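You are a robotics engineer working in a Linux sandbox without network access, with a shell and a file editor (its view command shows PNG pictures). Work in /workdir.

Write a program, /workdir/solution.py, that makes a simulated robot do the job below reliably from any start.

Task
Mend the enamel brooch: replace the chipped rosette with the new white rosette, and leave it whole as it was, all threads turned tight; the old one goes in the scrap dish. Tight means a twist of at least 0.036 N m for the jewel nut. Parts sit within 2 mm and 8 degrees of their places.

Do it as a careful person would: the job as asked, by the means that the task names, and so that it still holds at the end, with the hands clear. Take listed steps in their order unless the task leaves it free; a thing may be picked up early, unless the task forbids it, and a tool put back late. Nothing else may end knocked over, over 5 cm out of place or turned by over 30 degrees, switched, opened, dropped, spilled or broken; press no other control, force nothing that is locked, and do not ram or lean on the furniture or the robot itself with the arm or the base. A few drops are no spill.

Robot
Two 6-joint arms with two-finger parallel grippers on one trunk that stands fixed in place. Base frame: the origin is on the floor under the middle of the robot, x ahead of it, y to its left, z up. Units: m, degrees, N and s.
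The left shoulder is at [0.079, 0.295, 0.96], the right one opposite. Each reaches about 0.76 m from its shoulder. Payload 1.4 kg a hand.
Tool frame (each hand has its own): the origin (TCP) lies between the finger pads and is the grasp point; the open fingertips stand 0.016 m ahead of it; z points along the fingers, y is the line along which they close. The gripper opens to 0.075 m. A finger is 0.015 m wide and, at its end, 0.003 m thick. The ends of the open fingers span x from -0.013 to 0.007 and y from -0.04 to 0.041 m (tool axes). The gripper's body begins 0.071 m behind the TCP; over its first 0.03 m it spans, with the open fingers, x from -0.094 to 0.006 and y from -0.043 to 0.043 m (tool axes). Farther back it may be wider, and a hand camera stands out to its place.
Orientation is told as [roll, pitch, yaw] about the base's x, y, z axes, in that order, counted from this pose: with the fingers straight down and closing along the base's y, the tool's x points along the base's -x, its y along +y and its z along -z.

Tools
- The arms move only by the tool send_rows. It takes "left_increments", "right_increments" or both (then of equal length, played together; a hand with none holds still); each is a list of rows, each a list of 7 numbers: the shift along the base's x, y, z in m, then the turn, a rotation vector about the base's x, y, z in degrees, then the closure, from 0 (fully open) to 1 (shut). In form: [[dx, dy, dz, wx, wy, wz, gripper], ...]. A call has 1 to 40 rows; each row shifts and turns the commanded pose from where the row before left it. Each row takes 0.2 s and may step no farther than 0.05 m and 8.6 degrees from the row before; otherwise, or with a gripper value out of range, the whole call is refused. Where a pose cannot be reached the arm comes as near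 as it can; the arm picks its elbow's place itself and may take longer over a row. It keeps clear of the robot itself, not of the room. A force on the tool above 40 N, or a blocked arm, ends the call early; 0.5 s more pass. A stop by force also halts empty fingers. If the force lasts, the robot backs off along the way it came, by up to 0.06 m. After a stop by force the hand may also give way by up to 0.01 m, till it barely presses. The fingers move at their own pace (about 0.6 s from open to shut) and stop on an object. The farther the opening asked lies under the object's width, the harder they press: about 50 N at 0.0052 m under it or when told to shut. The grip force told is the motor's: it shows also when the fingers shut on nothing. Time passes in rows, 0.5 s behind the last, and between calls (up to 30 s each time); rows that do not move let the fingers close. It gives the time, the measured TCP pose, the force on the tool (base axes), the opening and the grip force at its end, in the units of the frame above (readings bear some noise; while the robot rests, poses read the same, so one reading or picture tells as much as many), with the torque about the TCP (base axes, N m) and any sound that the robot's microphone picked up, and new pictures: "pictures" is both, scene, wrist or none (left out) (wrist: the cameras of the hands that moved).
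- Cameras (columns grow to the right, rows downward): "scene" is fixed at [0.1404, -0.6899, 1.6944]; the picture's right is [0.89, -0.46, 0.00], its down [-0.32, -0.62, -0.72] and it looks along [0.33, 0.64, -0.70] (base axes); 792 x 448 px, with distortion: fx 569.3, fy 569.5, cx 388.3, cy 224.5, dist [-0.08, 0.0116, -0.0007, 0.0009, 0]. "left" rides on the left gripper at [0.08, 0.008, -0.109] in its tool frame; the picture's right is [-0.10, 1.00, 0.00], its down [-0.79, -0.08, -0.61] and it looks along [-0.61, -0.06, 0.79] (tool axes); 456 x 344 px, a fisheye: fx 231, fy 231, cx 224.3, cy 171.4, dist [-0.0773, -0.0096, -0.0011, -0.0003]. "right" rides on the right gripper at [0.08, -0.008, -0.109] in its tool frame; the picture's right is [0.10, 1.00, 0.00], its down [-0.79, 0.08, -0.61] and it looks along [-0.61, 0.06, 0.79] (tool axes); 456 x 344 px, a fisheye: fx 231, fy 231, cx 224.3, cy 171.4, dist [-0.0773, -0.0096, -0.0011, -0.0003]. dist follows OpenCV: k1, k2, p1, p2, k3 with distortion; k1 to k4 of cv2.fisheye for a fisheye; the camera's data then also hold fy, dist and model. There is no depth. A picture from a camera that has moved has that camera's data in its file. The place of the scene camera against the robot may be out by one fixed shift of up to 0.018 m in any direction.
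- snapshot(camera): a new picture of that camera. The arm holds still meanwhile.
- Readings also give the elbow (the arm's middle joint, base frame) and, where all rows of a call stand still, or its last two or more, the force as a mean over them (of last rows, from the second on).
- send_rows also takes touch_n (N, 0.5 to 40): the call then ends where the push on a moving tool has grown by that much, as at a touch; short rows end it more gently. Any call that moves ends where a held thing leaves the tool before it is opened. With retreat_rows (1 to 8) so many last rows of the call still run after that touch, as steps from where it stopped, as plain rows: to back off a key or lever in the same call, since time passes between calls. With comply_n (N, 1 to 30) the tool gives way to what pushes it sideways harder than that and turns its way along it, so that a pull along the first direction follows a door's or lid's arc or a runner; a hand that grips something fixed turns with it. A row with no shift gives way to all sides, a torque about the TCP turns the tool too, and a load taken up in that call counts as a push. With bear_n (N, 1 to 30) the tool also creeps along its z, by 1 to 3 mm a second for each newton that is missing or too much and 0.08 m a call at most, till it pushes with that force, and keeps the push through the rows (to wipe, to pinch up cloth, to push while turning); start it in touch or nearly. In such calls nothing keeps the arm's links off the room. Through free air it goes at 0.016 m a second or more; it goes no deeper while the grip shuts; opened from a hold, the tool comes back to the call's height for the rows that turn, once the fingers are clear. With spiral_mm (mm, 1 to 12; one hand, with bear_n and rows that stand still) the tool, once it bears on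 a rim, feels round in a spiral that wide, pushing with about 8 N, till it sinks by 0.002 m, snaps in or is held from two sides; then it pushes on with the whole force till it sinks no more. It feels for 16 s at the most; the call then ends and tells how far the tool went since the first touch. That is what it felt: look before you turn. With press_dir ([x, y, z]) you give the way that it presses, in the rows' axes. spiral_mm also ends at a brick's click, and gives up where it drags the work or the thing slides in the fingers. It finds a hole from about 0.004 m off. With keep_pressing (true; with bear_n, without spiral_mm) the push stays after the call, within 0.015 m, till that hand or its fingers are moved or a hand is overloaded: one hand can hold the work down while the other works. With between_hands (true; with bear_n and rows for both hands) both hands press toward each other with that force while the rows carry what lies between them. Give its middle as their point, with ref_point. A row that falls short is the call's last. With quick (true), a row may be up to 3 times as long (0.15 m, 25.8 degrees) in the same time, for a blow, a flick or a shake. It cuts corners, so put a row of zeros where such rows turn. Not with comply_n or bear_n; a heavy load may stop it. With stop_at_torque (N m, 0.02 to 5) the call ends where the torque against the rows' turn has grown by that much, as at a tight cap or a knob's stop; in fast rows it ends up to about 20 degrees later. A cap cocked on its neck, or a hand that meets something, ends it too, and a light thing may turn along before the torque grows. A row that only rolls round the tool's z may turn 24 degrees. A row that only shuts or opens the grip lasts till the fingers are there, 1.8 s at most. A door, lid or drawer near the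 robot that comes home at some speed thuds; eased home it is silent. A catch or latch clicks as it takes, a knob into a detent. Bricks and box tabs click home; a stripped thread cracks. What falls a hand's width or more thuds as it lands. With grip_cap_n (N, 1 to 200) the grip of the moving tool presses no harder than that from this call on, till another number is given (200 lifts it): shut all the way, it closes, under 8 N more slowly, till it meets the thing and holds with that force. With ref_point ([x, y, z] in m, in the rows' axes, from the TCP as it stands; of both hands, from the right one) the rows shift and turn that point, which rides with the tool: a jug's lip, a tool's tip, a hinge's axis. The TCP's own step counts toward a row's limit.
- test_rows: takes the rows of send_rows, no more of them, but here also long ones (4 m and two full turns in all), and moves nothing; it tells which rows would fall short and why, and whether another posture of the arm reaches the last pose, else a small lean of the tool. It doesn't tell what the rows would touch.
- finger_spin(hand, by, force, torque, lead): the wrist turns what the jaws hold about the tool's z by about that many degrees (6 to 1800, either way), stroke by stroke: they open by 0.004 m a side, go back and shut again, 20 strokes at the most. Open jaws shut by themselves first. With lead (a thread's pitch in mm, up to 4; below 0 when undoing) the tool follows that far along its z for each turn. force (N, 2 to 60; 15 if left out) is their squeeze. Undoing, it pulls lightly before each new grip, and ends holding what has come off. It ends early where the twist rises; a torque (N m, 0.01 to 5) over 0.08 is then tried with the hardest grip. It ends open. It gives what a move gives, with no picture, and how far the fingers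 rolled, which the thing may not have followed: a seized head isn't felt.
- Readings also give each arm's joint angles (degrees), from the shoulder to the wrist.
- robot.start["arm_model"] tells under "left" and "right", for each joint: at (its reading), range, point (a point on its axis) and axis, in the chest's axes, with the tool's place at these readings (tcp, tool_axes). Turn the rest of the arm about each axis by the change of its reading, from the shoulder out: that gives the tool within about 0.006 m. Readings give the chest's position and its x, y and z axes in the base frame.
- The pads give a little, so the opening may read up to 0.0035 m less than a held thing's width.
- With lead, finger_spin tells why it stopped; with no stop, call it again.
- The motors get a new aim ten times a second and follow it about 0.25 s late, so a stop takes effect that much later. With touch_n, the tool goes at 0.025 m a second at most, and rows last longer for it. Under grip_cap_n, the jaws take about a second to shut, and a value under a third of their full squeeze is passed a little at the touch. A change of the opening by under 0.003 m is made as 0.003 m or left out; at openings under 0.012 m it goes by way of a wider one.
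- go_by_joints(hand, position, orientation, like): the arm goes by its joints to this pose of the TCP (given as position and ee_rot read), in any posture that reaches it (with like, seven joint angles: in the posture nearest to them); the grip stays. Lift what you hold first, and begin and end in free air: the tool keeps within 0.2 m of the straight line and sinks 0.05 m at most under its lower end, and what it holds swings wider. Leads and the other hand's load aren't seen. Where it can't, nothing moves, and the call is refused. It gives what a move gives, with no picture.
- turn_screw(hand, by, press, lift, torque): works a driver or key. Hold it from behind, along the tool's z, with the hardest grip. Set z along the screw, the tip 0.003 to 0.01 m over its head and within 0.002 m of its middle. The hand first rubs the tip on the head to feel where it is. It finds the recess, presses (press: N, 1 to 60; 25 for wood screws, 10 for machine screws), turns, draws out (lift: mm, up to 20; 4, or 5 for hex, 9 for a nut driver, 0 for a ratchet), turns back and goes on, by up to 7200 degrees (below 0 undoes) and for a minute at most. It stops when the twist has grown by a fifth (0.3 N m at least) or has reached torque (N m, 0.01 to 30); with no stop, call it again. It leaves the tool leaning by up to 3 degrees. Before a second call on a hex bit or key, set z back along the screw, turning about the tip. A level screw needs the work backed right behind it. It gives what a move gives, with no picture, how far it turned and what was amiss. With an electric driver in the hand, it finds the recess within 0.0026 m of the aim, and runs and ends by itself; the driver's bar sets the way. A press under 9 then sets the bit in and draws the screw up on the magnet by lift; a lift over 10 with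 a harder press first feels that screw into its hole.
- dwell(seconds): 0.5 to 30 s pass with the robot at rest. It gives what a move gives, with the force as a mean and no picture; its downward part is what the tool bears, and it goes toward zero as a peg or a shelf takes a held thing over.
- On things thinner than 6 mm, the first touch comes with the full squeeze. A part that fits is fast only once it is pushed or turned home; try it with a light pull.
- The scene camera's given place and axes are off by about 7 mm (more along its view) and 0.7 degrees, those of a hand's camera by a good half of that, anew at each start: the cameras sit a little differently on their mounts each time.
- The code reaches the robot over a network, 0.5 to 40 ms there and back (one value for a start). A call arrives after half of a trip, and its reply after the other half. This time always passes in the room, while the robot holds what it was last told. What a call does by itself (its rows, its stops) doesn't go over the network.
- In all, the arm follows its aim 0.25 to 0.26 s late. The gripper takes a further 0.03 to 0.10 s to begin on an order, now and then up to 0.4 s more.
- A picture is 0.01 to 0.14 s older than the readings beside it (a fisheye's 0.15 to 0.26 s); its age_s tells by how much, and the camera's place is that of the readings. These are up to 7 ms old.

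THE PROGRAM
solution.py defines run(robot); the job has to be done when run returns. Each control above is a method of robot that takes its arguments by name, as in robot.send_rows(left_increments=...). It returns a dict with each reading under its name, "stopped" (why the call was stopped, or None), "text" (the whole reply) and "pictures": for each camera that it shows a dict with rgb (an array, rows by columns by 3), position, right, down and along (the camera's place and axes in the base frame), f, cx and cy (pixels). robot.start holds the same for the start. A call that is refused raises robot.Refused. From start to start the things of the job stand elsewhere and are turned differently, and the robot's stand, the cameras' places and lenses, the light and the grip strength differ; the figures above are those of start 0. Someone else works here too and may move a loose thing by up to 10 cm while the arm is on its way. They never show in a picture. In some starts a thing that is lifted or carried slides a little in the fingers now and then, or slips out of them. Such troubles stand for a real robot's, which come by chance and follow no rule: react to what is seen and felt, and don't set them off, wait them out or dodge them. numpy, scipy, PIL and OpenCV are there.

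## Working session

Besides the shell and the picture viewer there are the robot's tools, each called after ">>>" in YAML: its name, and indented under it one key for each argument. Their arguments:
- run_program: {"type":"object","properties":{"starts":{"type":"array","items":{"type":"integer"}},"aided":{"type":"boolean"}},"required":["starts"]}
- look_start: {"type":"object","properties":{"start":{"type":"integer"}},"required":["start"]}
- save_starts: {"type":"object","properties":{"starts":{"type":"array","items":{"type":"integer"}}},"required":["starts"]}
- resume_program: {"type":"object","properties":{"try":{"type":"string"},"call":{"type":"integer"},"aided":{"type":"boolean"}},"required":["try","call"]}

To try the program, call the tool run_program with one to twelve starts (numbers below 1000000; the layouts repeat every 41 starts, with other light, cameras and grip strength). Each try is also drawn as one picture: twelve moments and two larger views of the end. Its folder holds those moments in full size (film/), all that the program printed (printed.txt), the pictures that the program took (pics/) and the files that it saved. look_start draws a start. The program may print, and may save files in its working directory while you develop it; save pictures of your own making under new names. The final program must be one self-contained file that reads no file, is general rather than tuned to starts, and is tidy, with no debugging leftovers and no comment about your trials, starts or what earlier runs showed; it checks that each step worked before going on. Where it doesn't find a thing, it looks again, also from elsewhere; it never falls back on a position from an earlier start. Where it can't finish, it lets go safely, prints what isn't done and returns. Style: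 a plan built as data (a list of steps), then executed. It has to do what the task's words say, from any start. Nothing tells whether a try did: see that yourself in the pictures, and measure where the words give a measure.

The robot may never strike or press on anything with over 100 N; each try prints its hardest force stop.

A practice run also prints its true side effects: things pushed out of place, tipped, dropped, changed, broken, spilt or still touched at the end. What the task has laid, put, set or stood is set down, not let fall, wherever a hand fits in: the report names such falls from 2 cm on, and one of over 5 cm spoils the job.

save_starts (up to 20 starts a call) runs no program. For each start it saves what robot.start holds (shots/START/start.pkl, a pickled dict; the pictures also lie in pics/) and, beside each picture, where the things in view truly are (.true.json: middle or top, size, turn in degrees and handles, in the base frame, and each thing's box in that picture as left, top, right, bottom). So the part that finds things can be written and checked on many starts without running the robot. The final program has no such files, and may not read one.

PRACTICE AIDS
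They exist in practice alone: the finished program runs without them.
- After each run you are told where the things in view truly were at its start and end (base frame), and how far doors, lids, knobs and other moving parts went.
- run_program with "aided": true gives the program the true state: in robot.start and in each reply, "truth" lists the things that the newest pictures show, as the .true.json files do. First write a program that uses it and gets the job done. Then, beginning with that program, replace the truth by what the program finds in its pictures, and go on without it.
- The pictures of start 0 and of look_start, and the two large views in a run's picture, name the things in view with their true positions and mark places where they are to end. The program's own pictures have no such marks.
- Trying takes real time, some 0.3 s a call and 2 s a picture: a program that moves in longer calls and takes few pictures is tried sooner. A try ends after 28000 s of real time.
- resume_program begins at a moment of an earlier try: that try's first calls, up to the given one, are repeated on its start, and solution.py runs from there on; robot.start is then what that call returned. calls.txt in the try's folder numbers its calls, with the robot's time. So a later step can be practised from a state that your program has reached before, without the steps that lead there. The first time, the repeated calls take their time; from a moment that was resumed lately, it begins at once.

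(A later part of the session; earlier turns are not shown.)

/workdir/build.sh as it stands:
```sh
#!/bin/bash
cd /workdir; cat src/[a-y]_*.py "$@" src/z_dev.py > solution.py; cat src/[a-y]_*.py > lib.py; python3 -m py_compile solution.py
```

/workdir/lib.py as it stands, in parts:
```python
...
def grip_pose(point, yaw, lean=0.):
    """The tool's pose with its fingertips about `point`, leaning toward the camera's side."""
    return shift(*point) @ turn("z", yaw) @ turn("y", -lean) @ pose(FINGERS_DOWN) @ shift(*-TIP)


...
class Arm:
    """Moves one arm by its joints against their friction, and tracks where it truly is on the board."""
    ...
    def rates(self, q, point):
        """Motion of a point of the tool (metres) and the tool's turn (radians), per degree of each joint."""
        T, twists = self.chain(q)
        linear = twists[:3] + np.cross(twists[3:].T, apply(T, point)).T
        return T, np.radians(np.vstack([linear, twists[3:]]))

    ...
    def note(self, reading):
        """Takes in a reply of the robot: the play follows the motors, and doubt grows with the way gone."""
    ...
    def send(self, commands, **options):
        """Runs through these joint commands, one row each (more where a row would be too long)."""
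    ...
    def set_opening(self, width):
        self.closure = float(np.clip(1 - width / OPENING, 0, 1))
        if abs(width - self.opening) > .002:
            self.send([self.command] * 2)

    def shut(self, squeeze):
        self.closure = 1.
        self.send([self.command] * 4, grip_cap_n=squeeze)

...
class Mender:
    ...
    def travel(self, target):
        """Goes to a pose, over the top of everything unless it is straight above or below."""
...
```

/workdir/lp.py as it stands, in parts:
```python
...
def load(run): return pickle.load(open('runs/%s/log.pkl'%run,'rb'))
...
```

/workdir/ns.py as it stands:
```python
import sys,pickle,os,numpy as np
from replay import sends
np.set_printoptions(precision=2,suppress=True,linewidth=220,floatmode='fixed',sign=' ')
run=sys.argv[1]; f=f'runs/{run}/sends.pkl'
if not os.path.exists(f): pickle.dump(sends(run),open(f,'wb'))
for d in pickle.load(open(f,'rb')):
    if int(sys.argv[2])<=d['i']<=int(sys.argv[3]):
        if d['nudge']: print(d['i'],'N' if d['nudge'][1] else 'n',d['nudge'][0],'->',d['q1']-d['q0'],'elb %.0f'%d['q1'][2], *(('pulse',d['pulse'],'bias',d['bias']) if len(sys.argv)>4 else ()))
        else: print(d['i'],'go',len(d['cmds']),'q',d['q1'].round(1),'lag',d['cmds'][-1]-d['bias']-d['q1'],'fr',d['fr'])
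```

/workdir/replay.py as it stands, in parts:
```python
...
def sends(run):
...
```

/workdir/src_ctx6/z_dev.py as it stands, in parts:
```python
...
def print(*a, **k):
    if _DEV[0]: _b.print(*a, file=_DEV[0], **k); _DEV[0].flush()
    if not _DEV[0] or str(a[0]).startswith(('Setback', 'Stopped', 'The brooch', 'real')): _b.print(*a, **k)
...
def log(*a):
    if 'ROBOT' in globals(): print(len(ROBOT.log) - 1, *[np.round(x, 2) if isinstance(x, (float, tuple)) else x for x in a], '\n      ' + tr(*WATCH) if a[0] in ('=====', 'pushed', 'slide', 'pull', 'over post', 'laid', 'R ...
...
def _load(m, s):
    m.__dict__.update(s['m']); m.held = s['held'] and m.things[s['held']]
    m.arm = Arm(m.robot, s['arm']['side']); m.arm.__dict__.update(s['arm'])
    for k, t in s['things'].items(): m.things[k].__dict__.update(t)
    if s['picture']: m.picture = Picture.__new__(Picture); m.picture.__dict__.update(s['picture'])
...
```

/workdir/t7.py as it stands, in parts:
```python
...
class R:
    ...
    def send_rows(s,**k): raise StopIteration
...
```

```bash
cd /workdir; for n in 13 24 7 1; do python3 ns.py 028_start$n 0 0 > /dev/null & done; wait; python3 - <<'E'
import pickle,numpy as np
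np.set_printoptions(precision=2,suppress=True,linewidth=220,floatmode='fixed',sign=' ')
for n in (10,13,24):
    D=pickle.load(open(f'runs/028_start{n}/sends.pkl','rb')); L=pickle.load(open(f'runs/028_start{n}/log.pkl','rb'))
    for j,d in enumerate(D):
        k,o=L[d['i']][1:]
        if 'grip_cap_n' in k and np.abs(d['q1']-d['q0']).max()>.5:
            p=D[j-1]
            print(n,d['i'],'w%.0f'%(o[d['side']+'_gripper_width']*1e3),'moved',d['q1']-d['q0'],'res0',(d['c0']-d['q0'])[1:4],'prev',(p['q1']-p['q0'])[1:4],'prevpulse',(p['cmds'][0]-p['cmds'][-1])[1:4])
E
```

```text
10 249 w13 moved [ 0.04 -0.02 -1.33  0.89 -0.01  0.05] res0 [-0.12 -0.99  0.50] prev [ 0.40 -0.07 -0.07] prevpulse [ 3.04  0.00  0.00]
13 99 w13 moved [-0.03 -0.23  0.54 -0.49 -0.03  0.01] res0 [-0.42  0.34 -0.52] prev [ 0.05 -0.12  0.12] prevpulse [ 0.00  0.00  0.00]
13 111 w13 moved [-0.00 -0.10  0.44 -0.54 -0.02 -0.06] res0 [-0.43  0.20 -0.31] prev [-0.00  0.03 -0.10] prevpulse [ 0.00  0.00  0.00]
13 120 w13 moved [-0.03 -0.10  0.82 -0.82 -0.12  0.07] res0 [-0.41  0.18 -0.37] prev [-0.03  0.04 -0.03] prevpulse [ 0.00  0.00  0.00]
13 888 w13 moved [-0.02 -0.27  1.28 -0.96  0.09  0.03] res0 [-0.09 -0.65  0.45] prev [ 0.05  0.40 -0.16] prevpulse [ 2.90  0.00  0.00]
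13 1406 w13 moved [ 0.02  0.16 -0.82  0.61 -0.00  0.01] res0 [-0.63  0.67 -0.49] prev [ 0.06 -0.25  0.30] prevpulse [-2.89  0.00  0.00]
24 223 w14 moved [ 0.01 -0.05  0.65 -0.38  0.06 -0.03] res0 [-0.30 -0.23 -0.17] prev [ 0.02  0.26 -0.01] prevpulse [ 2.79  0.00  0.00]
24 442 w13 moved [-0.01 -0.02  0.84 -0.56  0.04  0.05] res0 [-0.25 -0.14  0.13] prev [ 0.02 -0.01 -0.03] prevpulse [ 0.00  0.00  0.00]
24 937 w10 moved [-0.07 -0.03 -0.51  0.09 -0.14 -0.02] res0 [-0.05 -0.76  0.23] prev [-0.03  0.03  0.02] prevpulse [ 0.00  0.00  0.00]
```

```bash
cd /workdir; cat > t11.py <<'E'
import sys,pickle,numpy as np
from lib import *
np.set_printoptions(precision=2,suppress=True,linewidth=220,floatmode='fixed',sign=' ')
def load(run):
    D=pickle.load(open(f'runs/{run}/sends.pkl','rb')); L=pickle.load(open(f'runs/{run}/log.pkl','rb'))
    class R: start=L[0][2]
    side=D[-1]['side']; a=Arm(R,side); D=[d for d in D if d['side']==side]
    for d in D:
        J=a.rates(d['q1'],np.zeros(3))[1]*180/np.pi
        d['tau']=J.T@d['F']; d['res']=d['cmds'][-1]-d['q1']
    return D,L,a
if __name__=='__main__':
  for run in sys.argv[1:]:
    D,L,a=load(run)
    tau=np.array([d['tau'] for d in D]); res=np.array([d['res'] for d in D])
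    print(run,'tau sd',tau.std(0),'res sd',res.std(0))
    for j in range(6):
        A=np.c_[res[:,j],np.ones(len(D))]; x=np.linalg.lstsq(A,tau[:,j],rcond=None)[0]
        print('   ',j,x,'rms %.2f corr %.2f'%((A@x-tau[:,j]).std(),np.corrcoef(res[:,j],tau[:,j])[0,1]))
E
python3 t11.py 028_start7 028_start1 028_start13 028_start10
```

```text
028_start7 tau sd [ 0.20  0.35  0.53  0.36  0.09  0.05] res sd [ 0.08  0.20  0.21  0.24  0.20  0.20]
    0 [-0.04  0.00] rms 0.20 corr -0.01
    1 [-0.31  0.09] rms 0.34 corr -0.18
    2 [-0.63 -0.07] rms 0.51 corr -0.26
    3 [-0.20  0.08] rms 0.36 corr -0.13
    4 [-0.11 -0.00] rms 0.09 corr -0.24
    5 [-0.02 -0.00] rms 0.05 corr -0.07
028_start1 tau sd [ 0.23  0.40  0.56  0.41  0.09  0.06] res sd [ 0.06  0.19  0.20  0.22  0.22  0.73]
    0 [-0.09 -0.01] rms 0.23 corr -0.02
    1 [-0.16  0.08] rms 0.40 corr -0.08
    2 [-0.73  0.02] rms 0.54 corr -0.26
    3 [-0.15  0.04] rms 0.41 corr -0.08
    4 [-0.06  0.01] rms 0.09 corr -0.14
    5 [ 0.01 -0.02] rms 0.06 corr 0.13
028_start13 tau sd [ 0.26  0.57  0.78  0.63  0.09  0.09] res sd [ 0.08  0.28  0.50  0.39  0.16  0.58]
    0 [-0.28  0.00] rms 0.26 corr -0.08
    1 [-0.32  0.03] rms 0.56 corr -0.16
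    2 [ 0.21  0.08] rms 0.77 corr 0.13
    3 [-0.29  0.01] rms 0.62 corr -0.18
    4 [-0.05 -0.00] rms 0.09 corr -0.09
    5 [ 0.01  0.00] rms 0.09 corr 0.08
028_start10 tau sd [ 0.28  0.71  0.99  0.79  0.09  0.11] res sd [ 0.09  0.34  0.58  0.36  0.10  0.13]
    0 [-0.25  0.01] rms 0.28 corr -0.08
    1 [ 0.02  0.17] rms 0.71 corr 0.01
    2 [ 0.02  0.18] rms 0.99 corr 0.01
    3 [-0.02  0.12] rms 0.79 corr -0.01
    4 [-0.04 -0.00] rms 0.09 corr -0.05
    5 [-0.09 -0.00] rms 0.11 corr -0.10
```

```bash
cd /workdir; mkdir -p ex; cat > ex/e1.py <<'E'

JUMP = ('028_start13', 34)
def EXPERIMENT(m):
    a = m.arm
    np.set_printoptions(precision=2, suppress=True, linewidth=220, floatmode='fixed', sign=' ')
    m.travel(grip_pose([0, 0, .075], 96, 16))
    c = a.command.copy(); e = np.eye(6)
    def s(tag, cmds, **k):
        a.send(cmds, **k); print(tag, a.q - c)
    print('q', a.q, 'bias', a.bias)
    for i in range(2): s('still', [c] * 3)
    a.shut(15); print('shut', a.q - c); a.set_opening(.036); print('open', a.q - c)
    for j in (2, 1, 3):
        for sg in (1, -1, 1, -1):
            s('ramp out %d %d' % (j, sg), [c + sg * e[j] * t for t in np.linspace(.5, 4, 8)])
            s('   back', [c + sg * e[j] * t for t in np.linspace(3.5, 0, 8)])
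            s('   still', [c] * 4)
    for sg in (1, -1, 1, 1, -1, -1, 1, -1):
        s('pulse sh %d' % sg, [c + sg * 3.2 * e[1], c])
        s('   still', [c] * 4)
    w = np.array([0, -.5, 1, -.5, 0, 0])
    for sg in (1, -1, 1, -1):
        s('weak out %d' % sg, [c + sg * w * t for t in np.linspace(.75, 6, 8)])
        s('   still', [c + sg * w * 6] * 4)
        s('   back', [c + sg * w * t for t in np.linspace(5.25, 0, 8)])
        s('   still', [c] * 4)
E
./build.sh ex/e1.py
```

```text
(no output)
```

>>> resume_program:
  try: "028_start13"
  call: 34
  aided: true

```text
start 13: the program crashed; ended at 42 s after 0 calls; force stops 0; side effects: none; picture: runs/029_start13/film.png
truly, at the start (base frame, m): new white rosette middle [0.468, 0.025, 0.77], turned -80.0 degrees; pink rosette middle [0.508, -0.07, 0.794], turned -90.0 degrees; yellow rosette middle [0.508, -0.07, 0.8], turned -90.0 degrees; jewel nut middle [0.508, -0.07, 0.809], turned -90.0 degrees; chipped rosette middle [0.508, -0.07, 0.789], turned -90.0 degrees; scrap dish top [0.528, -0.23, 0.763], turned 180.0 degrees; brooch back middle [0.497, -0.07, 0.791], turned -90.0 degrees; brooch board middle [0.508, -0.07, 0.766], turned -90.0 degrees; scrap dish middle [0.528, -0.23, 0.768], turned -90.0 degrees
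truly, at the end (base frame, m): new white rosette middle [0.468, 0.025, 0.77], turned -80.0 degrees; pink rosette middle [0.508, -0.07, 0.794], turned -90.0 degrees; chipped rosette middle [0.508, -0.07, 0.789], turned -90.0 degrees; scrap dish top [0.528, -0.23, 0.763], turned 180.0 degrees; brooch back middle [0.497, -0.07, 0.791], turned -90.0 degrees; brooch board middle [0.508, -0.07, 0.766], turned -90.0 degrees; scrap dish middle [0.528, -0.23, 0.768], turned -90.0 degrees; brooch leaflet middle [0.752, -0.12, 0.883], turned -90.0 degrees; orange earring card middle [0.68, 0.15, 0.753], turned -85.0 degrees; padded mailer middle [0.73, -0.42, 0.757], turned -88.0 degrees; purple earring card middle [0.765, 0.145, 0.753], turned -94.0 degrees
real 0 cpu 0 calls 1
Traceback (most recent call last):
  File "solution.py", line 1898, in run
    try: _run(ROBOT)
         ~~~~^^^^^^^
  File "solution.py", line 1775, in run
    mender.carry_out(*step)
    ~~~~~~~~~~~~~~~~^^^^^^^
  File "solution.py", line 1884, in _carry_out
    _load(m, S); ROBOT.log = _pickle.load(open('/workdir/runs/%s/log.pkl' % JUMP[0], 'rb'))[:JUMP[1] + 1]; ROBOT.start = ROBOT.log[0][2]
    ~~~~~^^^^^^
  File "solution.py", line 1874, in _load
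    m.arm = Arm(m.robot, s['arm']['side']); m.arm.__dict__.update(s['arm'])
            ~~~^^^^^^^^^^^^^^^^^^^^^^^^^^^
  File "solution.py", line 435, in __init__
    data = start["pictures"][side]
           ~~~~~~~~~~~~~~~~~^^^^^^
KeyError: 'right'
```

```bash
cd /workdir; python3 - <<'E'
p='src/z_dev.py'; s=open(p).read()
a="_load(m, S); ROBOT.log = _pickle.load(open('/workdir/runs/%s/log.pkl' % JUMP[0], 'rb'))[:JUMP[1] + 1]; ROBOT.start = ROBOT.log[0][2]"
b="ROBOT.log = _pickle.load(open('/workdir/runs/%s/log.pkl' % JUMP[0], 'rb'))[:JUMP[1] + 1]; ROBOT.start = ROBOT.log[0][2]; _load(m, S)"
assert a in s; open(p,'w').write(s.replace(a,b))
E
./build.sh ex/e1.py
```

```text
(no output)
```

>>> resume_program:
  try: "028_start13"
  call: 34
  aided: true

```text
start 13: the program ran to its end; ended at 168 s after 73 calls; force stops 0; side effects: none; picture: runs/030_start13/film.png
truly, at the start (base frame, m): new white rosette middle [0.468, 0.025, 0.77], turned -80.0 degrees; pink rosette middle [0.508, -0.07, 0.794], turned -90.0 degrees; yellow rosette middle [0.508, -0.07, 0.8], turned -90.0 degrees; jewel nut middle [0.508, -0.07, 0.809], turned -90.0 degrees; chipped rosette middle [0.508, -0.07, 0.789], turned -90.0 degrees; scrap dish top [0.528, -0.23, 0.763], turned 180.0 degrees; brooch back middle [0.497, -0.07, 0.791], turned -90.0 degrees; brooch board middle [0.508, -0.07, 0.766], turned -90.0 degrees; scrap dish middle [0.528, -0.23, 0.768], turned -90.0 degrees
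truly, at the end (base frame, m): new white rosette middle [0.468, 0.025, 0.77], turned -80.0 degrees; pink rosette middle [0.508, -0.07, 0.794], turned -90.0 degrees; yellow rosette middle [0.508, -0.07, 0.8], turned -90.0 degrees; jewel nut middle [0.508, -0.07, 0.809], turned -90.0 degrees; chipped rosette middle [0.508, -0.07, 0.789], turned -90.0 degrees; scrap dish top [0.528, -0.23, 0.763], turned 180.0 degrees; brooch back middle [0.497, -0.07, 0.791], turned -90.0 degrees; brooch board middle [0.508, -0.07, 0.766], turned -90.0 degrees; scrap dish middle [0.528, -0.23, 0.768], turned -90.0 degrees; brooch leaflet middle [0.752, -0.12, 0.883], turned -90.0 degrees; orange earring card middle [0.68, 0.15, 0.753], turned -85.0 degrees; purple earring card middle [0.765, 0.145, 0.753], turned -94.0 degrees; green earring card middle [0.85, 0.15, 0.753], turned -88.0 degrees; padded mailer middle [0.73, -0.42, 0.757], turned -88.0 degrees; thank you card middle [0.75, 0.275, 0.75], turned -94.0 degrees
truly, parts that move: postal scale tare button slides from 0 (shut) to 2 (open) mm: -0 at the start, -0 to -0 on the way, -0 at the end
real 85 cpu 1 calls 108
```

```bash
cd /workdir; cat runs/030_start13/dev.txt | cut -c1-120
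```

```text
q [ 25.66  61.46  40.61  74.68  74.71 -69.18] bias [-0.05 -0.13 -0.22 -0.10 -0.05  0.02]
still [ 0.02 -0.18  0.61 -0.25  0.05  0.14]
still [ 0.02 -0.18  0.60 -0.26  0.05  0.14]
shut [ 0.05 -0.09 -0.07  0.11  0.08  0.14]
open [ 0.04 -0.10 -0.07  0.09  0.10  0.14]
ramp out 2 1 [ 0.14 -0.77  3.60 -0.51  0.17  0.14]
   back [ 0.10 -0.15  0.80  0.08  0.11  0.16]
   still [ 0.10 -0.32  0.92 -0.11  0.10  0.14]
ramp out 2 -1 [ 0.10  0.29 -2.78  0.39  0.05  0.14]
   back [ 0.02 -0.31 -0.33 -0.49  0.08  0.11]
   still [ 0.02 -0.30 -0.33 -0.47  0.06  0.15]
ramp out 2 1 [ 0.05 -0.75  3.91 -0.79  0.15  0.13]
   back [ 0.04 -0.31  1.01 -0.12  0.07  0.15]
   still [ 0.03 -0.28  0.94 -0.09  0.07  0.15]
ramp out 2 -1 [-0.00  0.43 -3.57  0.47  0.05  0.16]
   back [ 0.06 -0.41  0.40 -0.47  0.08  0.14]
   still [ 0.06 -0.42  0.53 -0.50  0.12  0.14]
ramp out 1 1 [ 0.01  2.12  0.22 -0.24  0.12  0.15]
   back [ 0.07  1.48  0.32 -0.32  0.08  0.15]
   still [ 0.07  1.45  0.31 -0.31  0.09  0.15]
ramp out 1 -1 [ 0.01 -1.99  0.30 -0.23  0.06  0.11]
   back [-0.01 -2.13  0.49 -0.24  0.06  0.15]
   still [ 0.01 -2.14  0.82 -0.38  0.08  0.13]
ramp out 1 1 [ 0.02  2.06  0.52 -0.10  0.09  0.16]
   back [ 0.01  2.21 -0.02  0.14  0.07  0.11]
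   still [ 0.05  2.18 -0.02  0.13  0.09  0.14]
ramp out 1 -1 [ 0.00 -2.09  0.30 -0.16  0.08  0.16]
   back [ 0.02 -1.46  0.18 -0.03  0.05  0.13]
   still [-0.02 -1.10  0.19 -0.06  0.06  0.12]
ramp out 3 1 [-0.03 -1.15  0.29  2.99  0.11  0.12]
   back [ 0.06 -1.31  0.74 -0.21  0.07  0.14]
   still [ 0.09 -1.33  0.81 -0.32  0.08  0.16]
ramp out 3 -1 [ 0.02 -1.01  0.29 -3.24  0.06  0.15]
   back [-0.03 -1.14  0.50 -1.02  0.06  0.16]
   still [ 0.01 -1.13  0.52 -1.01  0.08  0.12]
ramp out 3 1 [ 0.03 -1.08  0.51  3.06  0.09  0.10]
   back [ 0.04 -0.93  0.29  1.05  0.06  0.12]
   still [ 0.04 -1.06  0.47  0.15  0.06  0.13]
ramp out 3 -1 [ 0.06 -0.93  0.32 -3.40  0.07  0.13]
   back [ 0.01 -1.08  0.58 -1.40  0.06  0.11]
   still [-0.00 -1.07  0.59 -1.31  0.05  0.14]
pulse sh 1 [ 0.07  0.15  0.56 -1.05  0.10  0.13]
   still [ 0.09  0.14  0.53 -0.74  0.11  0.16]
pulse sh -1 [ 0.10 -0.63  0.47 -0.77  0.10  0.12]
   still [ 0.11 -0.61  0.48 -0.75  0.08  0.12]
pulse sh 1 [ 0.07  0.40  0.21 -0.26  0.07  0.14]
   still [ 0.05  0.39  0.22 -0.01  0.08  0.10]
pulse sh 1 [ 0.03  0.22  0.62 -0.24  0.07  0.14]
   still [ 0.04  0.15  0.71 -0.31  0.09  0.16]
pulse sh -1 [ 0.02 -0.10  0.49 -0.17  0.10  0.13]
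   still [ 0.03 -0.11  0.53 -0.21  0.10  0.14]
pulse sh -1 [ 0.09 -0.50  0.76 -0.37  0.09  0.15]
   still [ 0.09 -0.49  0.77 -0.36  0.09  0.15]
pulse sh 1 [ 0.15  0.12  0.42 -0.14  0.06  0.12]
   still [ 0.15  0.11  0.41 -0.14  0.06  0.13]
pulse sh -1 [ 0.03 -0.03  0.20 -0.04  0.06  0.15]
   still [ 0.04 -0.03  0.20 -0.04  0.07  0.11]
weak out 1 [ 0.02 -1.14  5.42 -2.20  0.07  0.10]
   still [ 0.03 -1.30  5.42 -2.40  0.08  0.10]
   back [ 0.07 -0.54  1.59 -0.84  0.10  0.16]
   still [ 0.06 -0.56  1.60 -0.82  0.11  0.16]
weak out -1 [ 0.03  1.86 -5.50  2.65  0.06  0.15]
   still [ 0.04  2.16 -5.92  2.94  0.08  0.13]
   back [ 0.04  0.74 -0.91  0.88  0.06  0.13]
   still [ 0.04  0.72 -0.82  0.68  0.07  0.15]
weak out 1 [ 0.04 -0.73  4.34 -1.80  0.07  0.15]
   still [ 0.04 -0.72  4.33 -1.82  0.08  0.10]
   back [ 0.02  0.07  0.81 -0.53  0.08  0.12]
   still [ 0.01  0.04  0.80 -0.42  0.07  0.11]
weak out -1 [ 0.07  1.66 -5.19  2.59  0.10  0.16]
   still [ 0.05  1.89 -5.60  2.86  0.09  0.14]
   back [ 0.07  0.56 -0.91  0.96  0.08  0.16]
   still [ 0.09  0.56 -0.89  0.81  0.10  0.13]
real 85 cpu 1 calls 108
```

```bash
cd /workdir; for n in 16 19 20; do python3 ns.py 028_start$n 0 0 > /dev/null & done; wait; python3 - <<'E'
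import pickle,numpy as np
np.set_printoptions(precision=2,suppress=True,linewidth=220,floatmode='fixed',sign=' ')
for n in (19,16,7,20,1,13,10,24):
    D=[d for d in pickle.load(open(f'runs/028_start{n}/sends.pkl','rb')) if d['nudge'] and d['nudge'][1] and d['z']>.004]
    ch=np.array([d['nudge'][0] for d in D]); mv=np.array([d['q1']-d['q0'] for d in D]); el=np.array([d['q0'][2] for d in D]); b=np.array([d['bias'] for d in D]); p=np.array([d['pulse'] for d in D])
    for lo,hi in ((20,45),(45,55),(55,70),(70,120)):
        m=(el>=lo)&(el<hi)
        if m.sum()<15: continue
        f=lambda sel:np.array([np.sqrt(np.mean((mv-ch)[m&sel[:,j],j]**2)) if (m&sel[:,j]).any() else np.nan for j in range(6)])
        print(n,lo,'n%3d'%m.sum(),'asked',f(ch!=0),'stray',f(ch==0),'bias',b[m].mean(0)[1:4],'sd',b[m].std(0)[1:4],'pulse',p[m].mean(0)[1:4])
E
```

```text
19 55 n 42 asked [ 0.08  0.30   nan  0.22  0.07  0.13] stray [ 0.07  0.02  0.14  0.03  0.02  0.04] bias [-0.40  0.08 -0.13] sd [ 0.18  0.13  0.08] pulse [ 2.53  1.30  1.41]
19 70 n312 asked [ 0.10  0.25   nan  0.23  0.10  0.27] stray [ 0.06  0.03  0.08  0.05  0.04  0.04] bias [-0.26 -0.04 -0.14] sd [ 0.20  0.18  0.20] pulse [ 2.42  1.30  1.43]
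16 55 n 24 asked [ 0.14  0.30   nan  0.22  0.13  0.16] stray [ 0.08  0.02  0.16  0.14  0.03  0.03] bias [-0.02 -0.09  0.12] sd [ 0.12  0.12  0.08] pulse [ 2.63  1.30  1.34]
16 70 n430 asked [ 0.13  0.23   nan  0.22  0.10  0.32] stray [ 0.07  0.03  0.04  0.06  0.03  0.07] bias [-0.24 -0.15 -0.01] sd [ 0.15  0.09  0.20] pulse [ 2.44  1.30  1.44]
7 55 n 90 asked [ 0.05  0.23   nan  0.18  0.11  0.11] stray [ 0.05  0.02  0.03  0.06  0.02  0.03] bias [ 0.01 -0.35  0.15] sd [ 0.13  0.11  0.12] pulse [ 2.61  1.30  1.32]
7 70 n188 asked [ 0.11  0.23   nan  0.21  0.10  0.15] stray [ 0.05  0.02  0.04  0.04  0.04  0.03] bias [-0.07 -0.31  0.17] sd [ 0.13  0.19  0.18] pulse [ 2.52  1.30  1.29]
20 55 n168 asked [ 0.12  0.30  1.05  0.28  0.09  0.13] stray [ 0.07  0.03  0.18  0.11  0.03  0.04] bias [-0.12 -0.16  0.01] sd [ 0.19  0.23  0.20] pulse [ 2.77  1.13  1.15]
20 70 n226 asked [ 0.13  0.26   nan  0.22  0.10  0.20] stray [ 0.07  0.03  0.07  0.06  0.03  0.03] bias [-0.15 -0.23  0.04] sd [ 0.16  0.19  0.15] pulse [ 2.67  1.18  1.25]
1 45 n 59 asked [ 0.08  0.20  0.22  0.20  0.07  0.16] stray [ 0.03  0.04  0.09  0.07  0.02  0.03] bias [-0.18 -0.17  0.01] sd [ 0.21  0.16  0.12] pulse [ 2.82  1.32  1.23]
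1 55 n114 asked [ 0.08  0.18   nan  0.20  0.13  0.30] stray [ 0.04  0.03  0.07  0.07  0.04  0.03] bias [-0.17 -0.13 -0.11] sd [ 0.11  0.18  0.18] pulse [ 2.67  1.33  1.23]
1 70 n117 asked [ 0.06  0.15   nan  0.16  0.09  0.11] stray [ 0.05  0.02  0.04  0.04  0.03  0.03] bias [-0.17 -0.07 -0.12] sd [ 0.11  0.13  0.14] pulse [ 2.58  1.32  1.16]
13 20 n203 asked [ 0.05  0.34  0.77  0.41  0.11  0.39] stray [ 0.05  0.16  0.44  0.20  0.03  0.10] bias [-0.15 -0.07 -0.12] sd [ 0.27  0.54  0.35] pulse [ 2.78  1.05  1.18]
13 45 n341 asked [ 0.10  0.26   nan  0.32  0.10  0.16] stray [ 0.05  0.08  0.25  0.13  0.03  0.04] bias [-0.14 -0.19  0.03] sd [ 0.21  0.40  0.29] pulse [ 2.78  1.03  1.24]
13 55 n 39 asked [  nan  0.15   nan  0.24  0.10  0.13] stray [ 0.05  0.05  0.10  0.10  0.04  0.03] bias [-0.12 -0.25  0.03] sd [ 0.09  0.14  0.21] pulse [ 2.72  1.03  1.45]
13 70 n 59 asked [ 0.11  0.23   nan  0.21  0.09  0.10] stray [ 0.05  0.04  0.08  0.05  0.04  0.04] bias [-0.05 -0.61  0.33] sd [ 0.14  0.15  0.18] pulse [ 2.71  1.04  1.37]
10 20 n 67 asked [ 0.09  0.46  1.11  0.39  0.08  0.13] stray [ 0.07  0.10  0.63  0.19  0.03  0.03] bias [-0.11 -0.23  0.08] sd [ 0.28  0.47  0.36] pulse [ 2.67  1.18  1.12]
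10 45 n350 asked [ 0.13  0.37  1.16  0.32  0.10  0.13] stray [ 0.07  0.04  0.46  0.15  0.03  0.03] bias [-0.04 -0.42  0.17] sd [ 0.22  0.48  0.21] pulse [ 2.91  1.23  1.04]
10 55 n 30 asked [ 0.11  0.31   nan  0.27  0.13  0.13] stray [ 0.09  0.03  0.33  0.18  0.05  0.03] bias [-0.08 -0.23  0.06] sd [ 0.23  0.44  0.23] pulse [ 2.81  1.25  1.26]
10 70 n 21 asked [ 0.11  0.28   nan  0.15  0.15  0.17] stray [ 0.07  0.02  0.07  0.02  0.04  0.02] bias [-0.25 -0.22 -0.22] sd [ 0.13  0.21  0.04] pulse [ 2.86  1.25  1.46]
24 20 n 35 asked [ 0.11  0.37  0.78  0.31  0.09  0.17] stray [ 0.05  0.05  0.33  0.08  0.02  0.02] bias [ 0.02 -0.54  0.22] sd [ 0.11  0.26  0.13] pulse [ 2.88  1.34  0.96]
24 45 n368 asked [ 0.07  0.26  0.28  0.27  0.11  0.12] stray [ 0.05  0.03  0.27  0.10  0.03  0.03] bias [-0.05 -0.55  0.21] sd [ 0.19  0.41  0.25] pulse [ 2.86  1.20  1.13]
24 55 n 78 asked [ 0.14  0.21   nan  0.22  0.09  0.11] stray [ 0.05  0.02  0.10  0.03  0.04  0.03] bias [-0.03 -0.50  0.22] sd [ 0.09  0.25  0.16] pulse [ 2.86  1.10  1.33]
24 70 n 55 asked [ 0.15  0.21   nan  0.21  0.12  0.09] stray [ 0.05  0.03  0.03  0.02  0.03  0.02] bias [-0.09 -0.62  0.24] sd [ 0.09  0.16  0.13] pulse [ 2.74  1.01  1.39]
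```

```bash
cd /workdir; python3 - <<'E'
import pickle,numpy as np
np.set_printoptions(precision=2,suppress=True,linewidth=220,floatmode='fixed',sign=' ')
for n in (13,10,24,1,20):
    D=[d for d in pickle.load(open(f'runs/028_start{n}/sends.pkl','rb')) if d['nudge'] and d['nudge'][1] and d['z']>.004 and d['q0'][2]<(55 if n in(13,10,24) else 70) and d['nudge'][0][2]==0]
    ch=np.array([d['nudge'][0] for d in D]); mv=np.array([d['q1']-d['q0'] for d in D]); b=np.array([d['bias'] for d in D])[:,2]
    print(n)
    for w,name in ((ch[:,1]>0,'sh+'),(ch[:,1]<0,'sh-'),((ch[:,1]==0)&(ch[:,3]>0),'wr+'),((ch[:,1]==0)&(ch[:,3]<0),'wr-'),((ch[:,1]==0)&(ch[:,3]==0),'none')):
        print('  ',name,' | '.join('%+.1f: %2d %+.2f~%.2f'%(lo+.2,m.sum(),mv[m,2].mean(),mv[m,2].std()) if m.sum()>2 else ' '*19 for lo in np.arange(-1.4,.8,.4) for m in [w&(b>=lo)&(b<lo+.4)]))
E
```

```text
13
   sh+ -1.2:  3 -0.50~1.04 | -0.8: 28 -0.08~0.20 | -0.4: 90 -0.01~0.35 | +0.0: 59 +0.01~0.32 | +0.4: 36 -0.04~0.44 |                    
   sh-                     | -0.8: 16 +0.05~0.25 | -0.4: 41 -0.01~0.35 | +0.0: 36 +0.11~0.30 | +0.4: 39 +0.12~0.34 | +0.8:  5 +0.43~0.28
   wr+                     | -0.8:  8 -0.09~0.20 | -0.4: 17 -0.09~0.36 | +0.0:  6 -0.06~0.16 | +0.4: 16 -0.05~0.26 |                    
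   wr-                     | -0.8:  9 -0.07~0.16 | -0.4: 18 -0.12~0.32 | +0.0: 12 +0.09~0.22 | +0.4: 15 -0.03~0.29 |                    
   none                     | -0.8: 12 -0.13~0.32 | -0.4: 17 +0.05~0.24 | +0.0: 21 -0.04~0.13 | +0.4: 22 -0.00~0.18 |                    
10
   sh+ -1.2: 14 -0.21~0.53 | -0.8: 41 -0.08~0.56 | -0.4: 44 -0.03~0.57 | +0.0: 42 +0.16~0.47 | +0.4:  8 +0.19~0.46 | +0.8:  3 +0.26~0.21
   sh- -1.2: 14 -0.13~0.17 | -0.8: 28 -0.12~0.52 | -0.4: 40 -0.00~0.40 | +0.0: 23 -0.02~0.50 | +0.4: 13 +0.69~0.64 | +0.8:  3 -0.21~0.71
   wr+ -1.2:  4 -0.51~0.15 | -0.8: 15 -0.01~0.15 | -0.4: 14 -0.02~0.41 | +0.0: 13 -0.02~0.24 | +0.4:  7 -0.24~0.30 |                    
   wr-                     | -0.8:  6 +0.03~0.11 | -0.4:  8 -0.03~0.17 | +0.0:  7 +0.19~0.38 | +0.4:  6 +0.03~0.13 |                    
   none -1.2:  5 -0.07~0.16 | -0.8: 16 +0.04~0.16 | -0.4: 21 +0.05~0.40 | +0.0:  6 +0.16~0.38 | +0.4:  4 +0.08~0.09 |                    
24
   sh+ -1.2: 22 -0.03~0.37 | -0.8: 44 -0.01~0.27 | -0.4: 46 +0.01~0.27 | +0.0: 40 +0.10~0.27 | +0.4:  3 -0.04~0.12 |                    
   sh- -1.2:  7 -0.02~0.27 | -0.8: 31 -0.02~0.34 | -0.4: 37 +0.05~0.20 | +0.0: 18 +0.02~0.52 |                     |                    
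   wr+                     | -0.8: 19 -0.01~0.19 | -0.4: 16 -0.08~0.25 | +0.0: 10 -0.09~0.20 |                     |                    
   wr- -1.2:  3 +0.10~0.09 | -0.8:  9 -0.11~0.14 | -0.4:  8 +0.03~0.12 | +0.0:  3 -0.11~0.15 |                     |                    
   none -1.2:  8 -0.04~0.08 | -0.8: 19 +0.00~0.19 | -0.4: 15 +0.02~0.20 | +0.0: 15 +0.02~0.18 |                     |                    
1
   sh+                     |                     | -0.4: 40 -0.03~0.09 | +0.0: 57 -0.01~0.04 |                     |                    
   sh-                     |                     | -0.4:  7 -0.02~0.07 | +0.0: 16 +0.02~0.04 |                     |                    
   wr+                     |                     |                     | +0.0:  8 -0.02~0.03 |                     |                    
   wr-                     |                     | -0.4:  4 -0.01~0.01 | +0.0: 13 +0.02~0.04 |                     |                    
   none                     |                     | -0.4:  7 +0.01~0.03 | +0.0: 18 -0.02~0.08 |                     |                    
20
   sh+                     |                     | -0.4: 42 -0.01~0.21 | +0.0: 37 +0.04~0.16 | +0.4:  9 +0.12~0.22 |                    
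   sh-                     |                     | -0.4:  9 +0.07~0.31 | +0.0: 13 -0.04~0.23 |                     |                    
   wr+                     |                     | -0.4:  7 +0.00~0.04 | +0.0:  7 -0.12~0.21 | +0.4:  4 -0.02~0.03 |                    
   wr-                     |                     | -0.4:  4 -0.08~0.10 | +0.0:  9 +0.04~0.10 |                     |                    
   none                     |                     | -0.4: 15 -0.02~0.07 | +0.0:  5 +0.02~0.04 | +0.4:  4 -0.04~0.02 |                    
```

```bash
cd /workdir; cat > ex/e2.py <<'E'

JUMP = ('028_start10', 34)
def EXPERIMENT(m):
    a = m.arm
    np.set_printoptions(precision=2, suppress=True, linewidth=250, floatmode='fixed', sign=' ')
    e = np.eye(6)
    for x in (0, -.07):
        m.travel(grip_pose([x, 0, .072], -88, 18))
        c = a.command.copy()
        print('q', a.q, 'bias', a.bias)
        def series(tag, f, n=14):
            out = []
            for i in range(n):
                f(i); out.append(a.q - c)
            out = np.array(out); print(tag); [print('    j%d' % j, out[:, j]) for j in (1, 2, 3)]
        series('still', lambda i: a.send([c] * 2))
        series('roll pulse', lambda i: a.send([c + (-1) ** i * 1.3 * e[5], c]))
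        series('base pulse', lambda i: a.send([c + (-1) ** i * 1. * e[0], c]))
        series('shoulder pulse', lambda i: a.send([c + (-1) ** i * 3. * e[1], c]))
        series('still', lambda i: a.send([c] * 2))
E
./build.sh ex/e2.py
```

```text
(no output)
```

>>> resume_program:
  try: "028_start10"
  call: 34
  aided: true

```text
start 10: the program ran to its end; ended at 174 s after 142 calls; force stops 0; side effects: none; picture: runs/031_start10/film.png
truly, at the start (base frame, m): new white rosette middle [0.468, 0.125, 0.77], turned -80.0 degrees; pink rosette middle [0.508, 0.03, 0.794], turned -90.0 degrees; yellow rosette middle [0.508, 0.03, 0.8], turned -90.0 degrees; jewel nut middle [0.508, 0.03, 0.809], turned -90.0 degrees; chipped rosette middle [0.508, 0.03, 0.789], turned -90.0 degrees; scrap dish top [0.528, -0.13, 0.763], turned 180.0 degrees; brooch back middle [0.497, 0.03, 0.791], turned -90.0 degrees; brooch board middle [0.508, 0.03, 0.766], turned -90.0 degrees; scrap dish middle [0.528, -0.13, 0.768], turned -90.0 degrees
truly, at the end (base frame, m): new white rosette middle [0.468, 0.125, 0.77], turned -80.0 degrees; pink rosette middle [0.508, 0.03, 0.794], turned -90.0 degrees; yellow rosette middle [0.508, 0.03, 0.8], turned -90.0 degrees; jewel nut middle [0.508, 0.03, 0.809], turned -90.0 degrees; chipped rosette middle [0.508, 0.03, 0.789], turned -90.0 degrees; scrap dish top [0.528, -0.13, 0.763], turned 180.0 degrees; brooch back middle [0.497, 0.03, 0.791], turned -90.0 degrees; brooch board middle [0.508, 0.03, 0.766], turned -90.0 degrees; scrap dish middle [0.528, -0.13, 0.768], turned -90.0 degrees; brooch leaflet middle [0.736, -0.024, 0.883], turned -91.0 degrees; orange earring card middle [0.68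, 0.25, 0.753], turned -85.0 degrees; purple earring card middle [0.765, 0.245, 0.753], turned -94.0 degrees
real 91 cpu 1 calls 177
```

```bash
cd /workdir; cat runs/031_start10/dev.txt | cut -c1-120
```

```text
q [ 29.83  58.12  47.22  62.90  72.75 -58.75] bias [ 0.00 -0.05 -0.10 -0.05 -0.02 -0.08]
still
    j1 [-0.20 -0.20 -0.20 -0.20 -0.20 -0.20 -0.20 -0.21 -0.21 -0.21 -0.21 -0.21 -0.18 -0.18]
    j2 [ 0.23  0.23  0.23  0.22  0.22  0.22  0.22  0.22  0.22  0.21  0.21  0.21  0.16  0.16]
    j3 [ 0.11  0.11  0.11  0.10  0.10  0.10  0.09  0.10  0.10  0.09  0.09  0.09  0.12  0.12]
roll pulse
    j1 [-0.16 -0.20 -0.20 -0.14 -0.19 -0.16 -0.14 -0.16 -0.14 -0.17 -0.16 -0.17 -0.14 -0.16]
    j2 [ 0.12  0.18  0.17  0.08  0.17 -0.10 -0.08  0.13  0.05  0.11  0.12  0.12  0.05  0.11]
    j3 [ 0.12  0.07  0.06  0.10  0.04  0.12  0.14  0.11  0.15  0.12  0.12  0.14  0.15  0.11]
base pulse
    j1 [-0.17 -0.17 -0.15 -0.21 -0.13 -0.09 -0.16 -0.16 -0.11 -0.09 -0.12 -0.09 -0.23 -0.18]
    j2 [ 0.12  0.11  0.13  0.22  0.01  0.44  0.59  0.53  0.49  0.65  0.94  1.54  0.93  0.87]
    j3 [ 0.12  0.14  0.14  0.03  0.11  0.11 -0.01  0.06  0.06 -0.16 -0.38 -0.59 -0.57 -0.50]
shoulder pulse
    j1 [-0.13 -0.26  0.62  0.54  0.97  0.88  0.95  0.31  0.18 -0.24 -0.23 -0.30  0.19 -0.13]
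    j2 [ 0.82  0.32 -0.15 -0.08 -0.86 -0.86 -0.89  0.32 -0.28  0.90  1.35  1.33  1.19  0.80]
    j3 [-0.48 -0.47 -0.43 -0.16  0.34  0.34  0.40  0.05 -0.07 -0.10 -0.45 -0.59 -0.63 -0.52]
still
    j1 [-0.13 -0.13 -0.13 -0.13 -0.13 -0.13 -0.14 -0.14 -0.14 -0.15 -0.15 -0.16 -0.16 -0.17]
    j2 [ 0.79  0.78  0.78  0.78  0.78  0.78  0.78  0.79  0.79  0.80  0.80  0.83  0.83  0.82]
    j3 [-0.50 -0.51 -0.51 -0.51 -0.51 -0.51 -0.50 -0.52 -0.52 -0.51 -0.51 -0.52 -0.52 -0.52]
q [ 34.28  41.29  78.33  47.60  73.58 -54.36] bias [-0.01 -0.11 -0.04 -0.06 -0.02 -0.09]
still
    j1 [ 0.36  0.36  0.36  0.34  0.33  0.33  0.33  0.33  0.32  0.32  0.31  0.31  0.30  0.30]
    j2 [-0.21 -0.20 -0.20 -0.16 -0.15 -0.15 -0.15 -0.15 -0.14 -0.14 -0.12 -0.12 -0.11 -0.10]
    j3 [ 0.11  0.12  0.12  0.08  0.09  0.09  0.09  0.09  0.10  0.10  0.08  0.08  0.09  0.09]
roll pulse
    j1 [ 0.32  0.27  0.28  0.26  0.27  0.25  0.25  0.24  0.24  0.23  0.24  0.22  0.24  0.22]
    j2 [-0.11 -0.09 -0.09 -0.08 -0.09 -0.09 -0.04 -0.05 -0.04 -0.01 -0.04 -0.00 -0.04 -0.03]
    j3 [ 0.10  0.14  0.14  0.12  0.13  0.14  0.10  0.09  0.09  0.08  0.10  0.05  0.10  0.11]
base pulse
    j1 [ 0.25  0.27  0.27  0.24  0.26  0.26  0.24  0.24  0.25  0.26  0.21  0.27  0.21  0.21]
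    j2 [ 0.09  0.06  0.06  0.06  0.07  0.10  0.12  0.11  0.10  0.09  0.11  0.06  0.10  0.09]
    j3 [ 0.07  0.11  0.11  0.13  0.12  0.07  0.07  0.06  0.05  0.05  0.06  0.03  0.05  0.05]
shoulder pulse
    j1 [ 0.41  0.26  0.44  0.05  0.07 -0.49  0.03 -0.04  0.38  0.34  0.58 -0.21  0.53 -0.14]
    j2 [ 0.00  0.09  0.16  0.21  0.22  0.27  0.28  0.27  0.15 -0.15 -0.11 -0.14 -0.15 -0.04]
    j3 [ 0.03  0.02 -0.08 -0.06 -0.04 -0.07 -0.06 -0.09 -0.00  0.00  0.01  0.01  0.02 -0.02]
still
    j1 [-0.09 -0.09 -0.08 -0.08 -0.07 -0.07 -0.07 -0.07 -0.07 -0.07 -0.07 -0.07 -0.07 -0.06]
    j2 [-0.08 -0.08 -0.10 -0.10 -0.11 -0.11 -0.11 -0.11 -0.11 -0.11 -0.12 -0.12 -0.12 -0.13]
    j3 [ 0.00  0.00  0.02  0.02  0.01  0.01  0.01  0.01  0.01  0.01  0.01  0.01  0.01  0.00]
real 91 cpu 1 calls 177
```

```bash
cd /workdir; cat > ex/e2.py <<'E'

JUMP = ('028_start10', 34)
def EXPERIMENT(m):
    a = m.arm
    np.set_printoptions(precision=2, suppress=True, linewidth=250, floatmode='fixed', sign=' ')
    e = np.eye(6)
    m.travel(grip_pose([0, 0, .072], -88, 18))
    c = a.command.copy()
    print('q', a.q, 'bias', a.bias)
    def series(tag, f, n=14, js=(2,)):
        out = []
        for i in range(n):
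            f(i); out.append(a.q - c)
        out = np.array(out); print(tag); [print('    j%d' % j, out[:, j]) for j in js]
    def raw(*rows): a.note(m.robot.send_rows(left_increments=[[*map(float, r), 0.] for r in rows]))
    a.closure = 0.
    series('base .25', lambda i: a.send([c + (-1) ** i * .25 * e[0], c]), js=(0, 2))
    series('base 1', lambda i: a.send([c + (-1) ** i * 1. * e[0], c]), js=(0, 2))
    series('base 1 slow', lambda i: a.send([c + (-1) ** i * t * e[0] for t in (.33, .67, 1, .67, .33, 0)]), js=(0, 2))
    series('shoulder .8', lambda i: a.send([c + (-1) ** i * .8 * e[1], c]), js=(1, 2))
    series('z 1mm', lambda i: raw((-1) ** i * .001 * e[2], (-1) ** i * -.001 * e[2]))
    series('z 4mm', lambda i: raw((-1) ** i * .004 * e[2], (-1) ** i * -.004 * e[2]))
    series('x .2mm', lambda i: raw((-1) ** i * .0002 * e[0], (-1) ** i * -.0002 * e[0]))
    series('wrist2 1.4', lambda i: a.send([c + (-1) ** i * 1.4 * e[4], c]), js=(4, 2))
    series('wrist1 1.2', lambda i: a.send([c + (-1) ** i * 1.2 * e[3], c]), js=(3, 2))
    series('roll 6', lambda i: a.send([c + (-1) ** i * 6 * e[5], c]))
E
./build.sh ex/e2.py
```

```text
(no output)
```

>>> resume_program:
  try: "028_start10"
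  call: 34
  aided: true

```text
start 10: the program ran to its end; ended at 183 s after 141 calls; force stops 0; side effects: none; picture: runs/032_start10/film.png
truly, at the start (base frame, m): new white rosette middle [0.468, 0.125, 0.77], turned -80.0 degrees; pink rosette middle [0.508, 0.03, 0.794], turned -90.0 degrees; yellow rosette middle [0.508, 0.03, 0.8], turned -90.0 degrees; jewel nut middle [0.508, 0.03, 0.809], turned -90.0 degrees; chipped rosette middle [0.508, 0.03, 0.789], turned -90.0 degrees; scrap dish top [0.528, -0.13, 0.763], turned 180.0 degrees; brooch back middle [0.497, 0.03, 0.791], turned -90.0 degrees; brooch board middle [0.508, 0.03, 0.766], turned -90.0 degrees; scrap dish middle [0.528, -0.13, 0.768], turned -90.0 degrees
truly, at the end (base frame, m): new white rosette middle [0.468, 0.125, 0.77], turned -80.0 degrees; pink rosette middle [0.508, 0.03, 0.794], turned -90.0 degrees; yellow rosette middle [0.508, 0.03, 0.8], turned -90.0 degrees; jewel nut middle [0.508, 0.03, 0.809], turned -90.0 degrees; chipped rosette middle [0.508, 0.03, 0.789], turned -90.0 degrees; scrap dish top [0.528, -0.13, 0.763], turned 180.0 degrees; brooch back middle [0.497, 0.03, 0.791], turned -90.0 degrees; brooch board middle [0.508, 0.03, 0.766], turned -90.0 degrees; scrap dish middle [0.528, -0.13, 0.768], turned -90.0 degrees; brooch leaflet middle [0.736, -0.024, 0.883], turned -91.0 degrees; orange earring card middle [0.68, 0.25, 0.753], turned -85.0 degrees; purple earring card middle [0.765, 0.245, 0.753], turned -94.0 degrees; green earring card middle [0.85, 0.25, 0.753], turned -88.0 degrees; thank you card middle [0.75, 0.375, 0.75], turned -94.0 degrees; padded mailer middle [0.73, -0.32, 0.757], turned -88.0 degrees
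real 99 cpu 1 calls 176
```

```bash
cd /workdir; cat runs/032_start10/dev.txt | cut -c1-120
```

```text
q [ 29.83  58.12  47.22  62.90  72.75 -58.75] bias [ 0.00 -0.05 -0.10 -0.05 -0.02 -0.08]
base .25
    j0 [ 0.01 -0.02  0.07  0.09  0.12  0.06  0.07  0.01  0.06 -0.01  0.05  0.02  0.07  0.05]
    j2 [ 0.23  0.22 -0.18 -0.15 -0.09  0.51  0.60  0.54  0.52  0.62  0.59  0.59  0.62  0.62]
base 1
    j0 [ 0.03 -0.10 -0.07 -0.20 -0.07 -0.07  0.06 -0.05  0.01 -0.09  0.01 -0.06 -0.09 -0.03]
    j2 [ 0.52  0.78  0.85  0.70  0.91  0.80  0.89  0.91  0.83  1.00  1.08  0.99  1.00  1.01]
base 1 slow
    j0 [ 0.12 -0.30  0.20 -0.31  0.15 -0.27  0.22 -0.23  0.20 -0.19  0.27 -0.30  0.25 -0.28]
    j2 [ 1.08  1.02  1.18  1.08  1.09  1.22  1.14  1.23  1.23  1.22  1.11  1.15  1.17  1.07]
shoulder .8
    j1 [-0.22 -0.22 -0.22 -0.29 -0.35 -0.26 -0.18 -0.27 -0.29 -0.28 -0.22 -0.28 -0.28 -0.29]
    j2 [ 1.07  0.30  0.31  0.44 -0.06 -0.29 -0.24  0.19  0.27  0.21  0.31  0.46  0.49  0.44]
z 1mm
    j2 [ 0.31  0.45  0.23  0.29  0.30  0.31  0.24  0.18 -0.01 -0.07 -0.08 -0.07 -0.07 -0.11]
z 4mm
    j2 [-0.11 -0.27 -0.28 -0.06  0.01 -0.06 -0.26 -0.32 -0.36 -0.25 -0.46 -0.37 -0.22 -0.23]
x .2mm
    j2 [-0.77 -0.77 -0.76 -0.79 -0.80 -0.80 -0.79 -0.79 -0.79 -0.79 -0.78 -0.78 -0.79 -0.79]
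wrist2 1.4
    j4 [ 0.16 -0.03  0.06 -0.12  0.09 -0.12  0.09 -0.01  0.17 -0.00  0.16 -0.00  0.17  0.02]
    j2 [-0.64  0.24  0.19  0.42  0.31  0.35  0.29  0.34  0.24  0.32  0.33  0.21  0.33  0.24]
wrist1 1.2
    j3 [ 0.02  0.10  0.25 -0.40 -0.31 -0.77 -0.30 -0.18 -0.01 -0.03  0.02 -0.19 -0.15 -0.38]
    j2 [ 0.21 -0.20 -0.18  0.41  0.63  1.12  1.09  0.32  0.12  0.07 -0.10 -0.10  0.04  0.20]
roll 6
    j2 [ 0.45  0.31  0.42  0.40  0.30  0.49  0.48  0.43  0.51  0.66  0.51  0.71  0.52  0.65]
real 99 cpu 1 calls 176
```

```bash
cd /workdir; python3 ov.py 028_start10 3 1 887,896,898,902,904,908; python3 - <<'E'
import pickle,glob,numpy as np
out=[]
for n in range(41):
    import json
    t=json.load(open(glob.glob(f'shots/{n}/pics/*scene.true.json')[0])); t=t if isinstance(t,list) else t['things']
    b=[x for x in t if x['name']=='brooch board'][0]; c=b.get('centre') or b.get('middle')
    out.append((round(min(np.hypot(c[0]-.079,c[1]-s*.295) for s in (1,-1)),3),n,c[0],c[1]))
print(sorted(out)[::-1])
E
```

```text
[(np.float64(0.507), 24, 0.558, 0.13), (np.float64(0.504), 10, 0.508, 0.03), (np.float64(0.484), 39, 0.508, -0.07), (np.float64(0.484), 38, 0.508, -0.07), (np.float64(0.484), 31, 0.508, -0.07), (np.float64(0.484), 13, 0.508, -0.07), (np.float64(0.48), 0, 0.508, 0.08), (np.float64(0.468), 33, 0.458, -0.02), (np.float64(0.468), 32, 0.458, -0.02), (np.float64(0.468), 26, 0.458, -0.02), (np.float64(0.468), 12, 0.458, -0.02), (np.float64(0.462), 40, 0.458, 0.03), (np.float64(0.462), 34, 0.458, 0.03), (np.float64(0.462), 17, 0.458, 0.03), (np.float64(0.441), 1, 0.458, -0.07), (np.float64(0.436), 36, 0.458, 0.08), (np.float64(0.436), 30, 0.458, 0.08), (np.float64(0.436), 18, 0.458, 0.08), (np.float64(0.422), 25, 0.408, 0.03), (np.float64(0.422), 20, 0.408, 0.03), (np.float64(0.422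), 11, 0.408, 0.03), (np.float64(0.422), 9, 0.408, 0.03), (np.float64(0.422), 8, 0.408, 0.03), (np.float64(0.422), 2, 0.408, 0.03), (np.float64(0.413), 23, 0.458, 0.13), (np.float64(0.399), 29, 0.408, -0.07), (np.float64(0.399), 28, 0.408, -0.07), (np.float64(0.399), 7, 0.408, -0.07), (np.float64(0.393), 35, 0.408, 0.08), (np.float64(0.392), 19, 0.358, -0.02), (np.float64(0.385), 3, 0.358, 0.03), (np.float64(0.368), 21, 0.408, 0.13), (np.float64(0.368), 15, 0.408, 0.13), (np.float64(0.368), 14, 0.408, 0.13), (np.float64(0.358), 27, 0.358, -0.07), (np.float64(0.358), 16, 0.358, -0.07), (np.float64(0.352), 37, 0.358, 0.08), (np.float64(0.352), 5, 0.358, 0.08), (np.float64(0.352), 4, 0.358, 0.08), (np.float64(0.324), 22, 0.358, 0.13), (np.float64(0.324), 6, 0.358, 0.13)]
```

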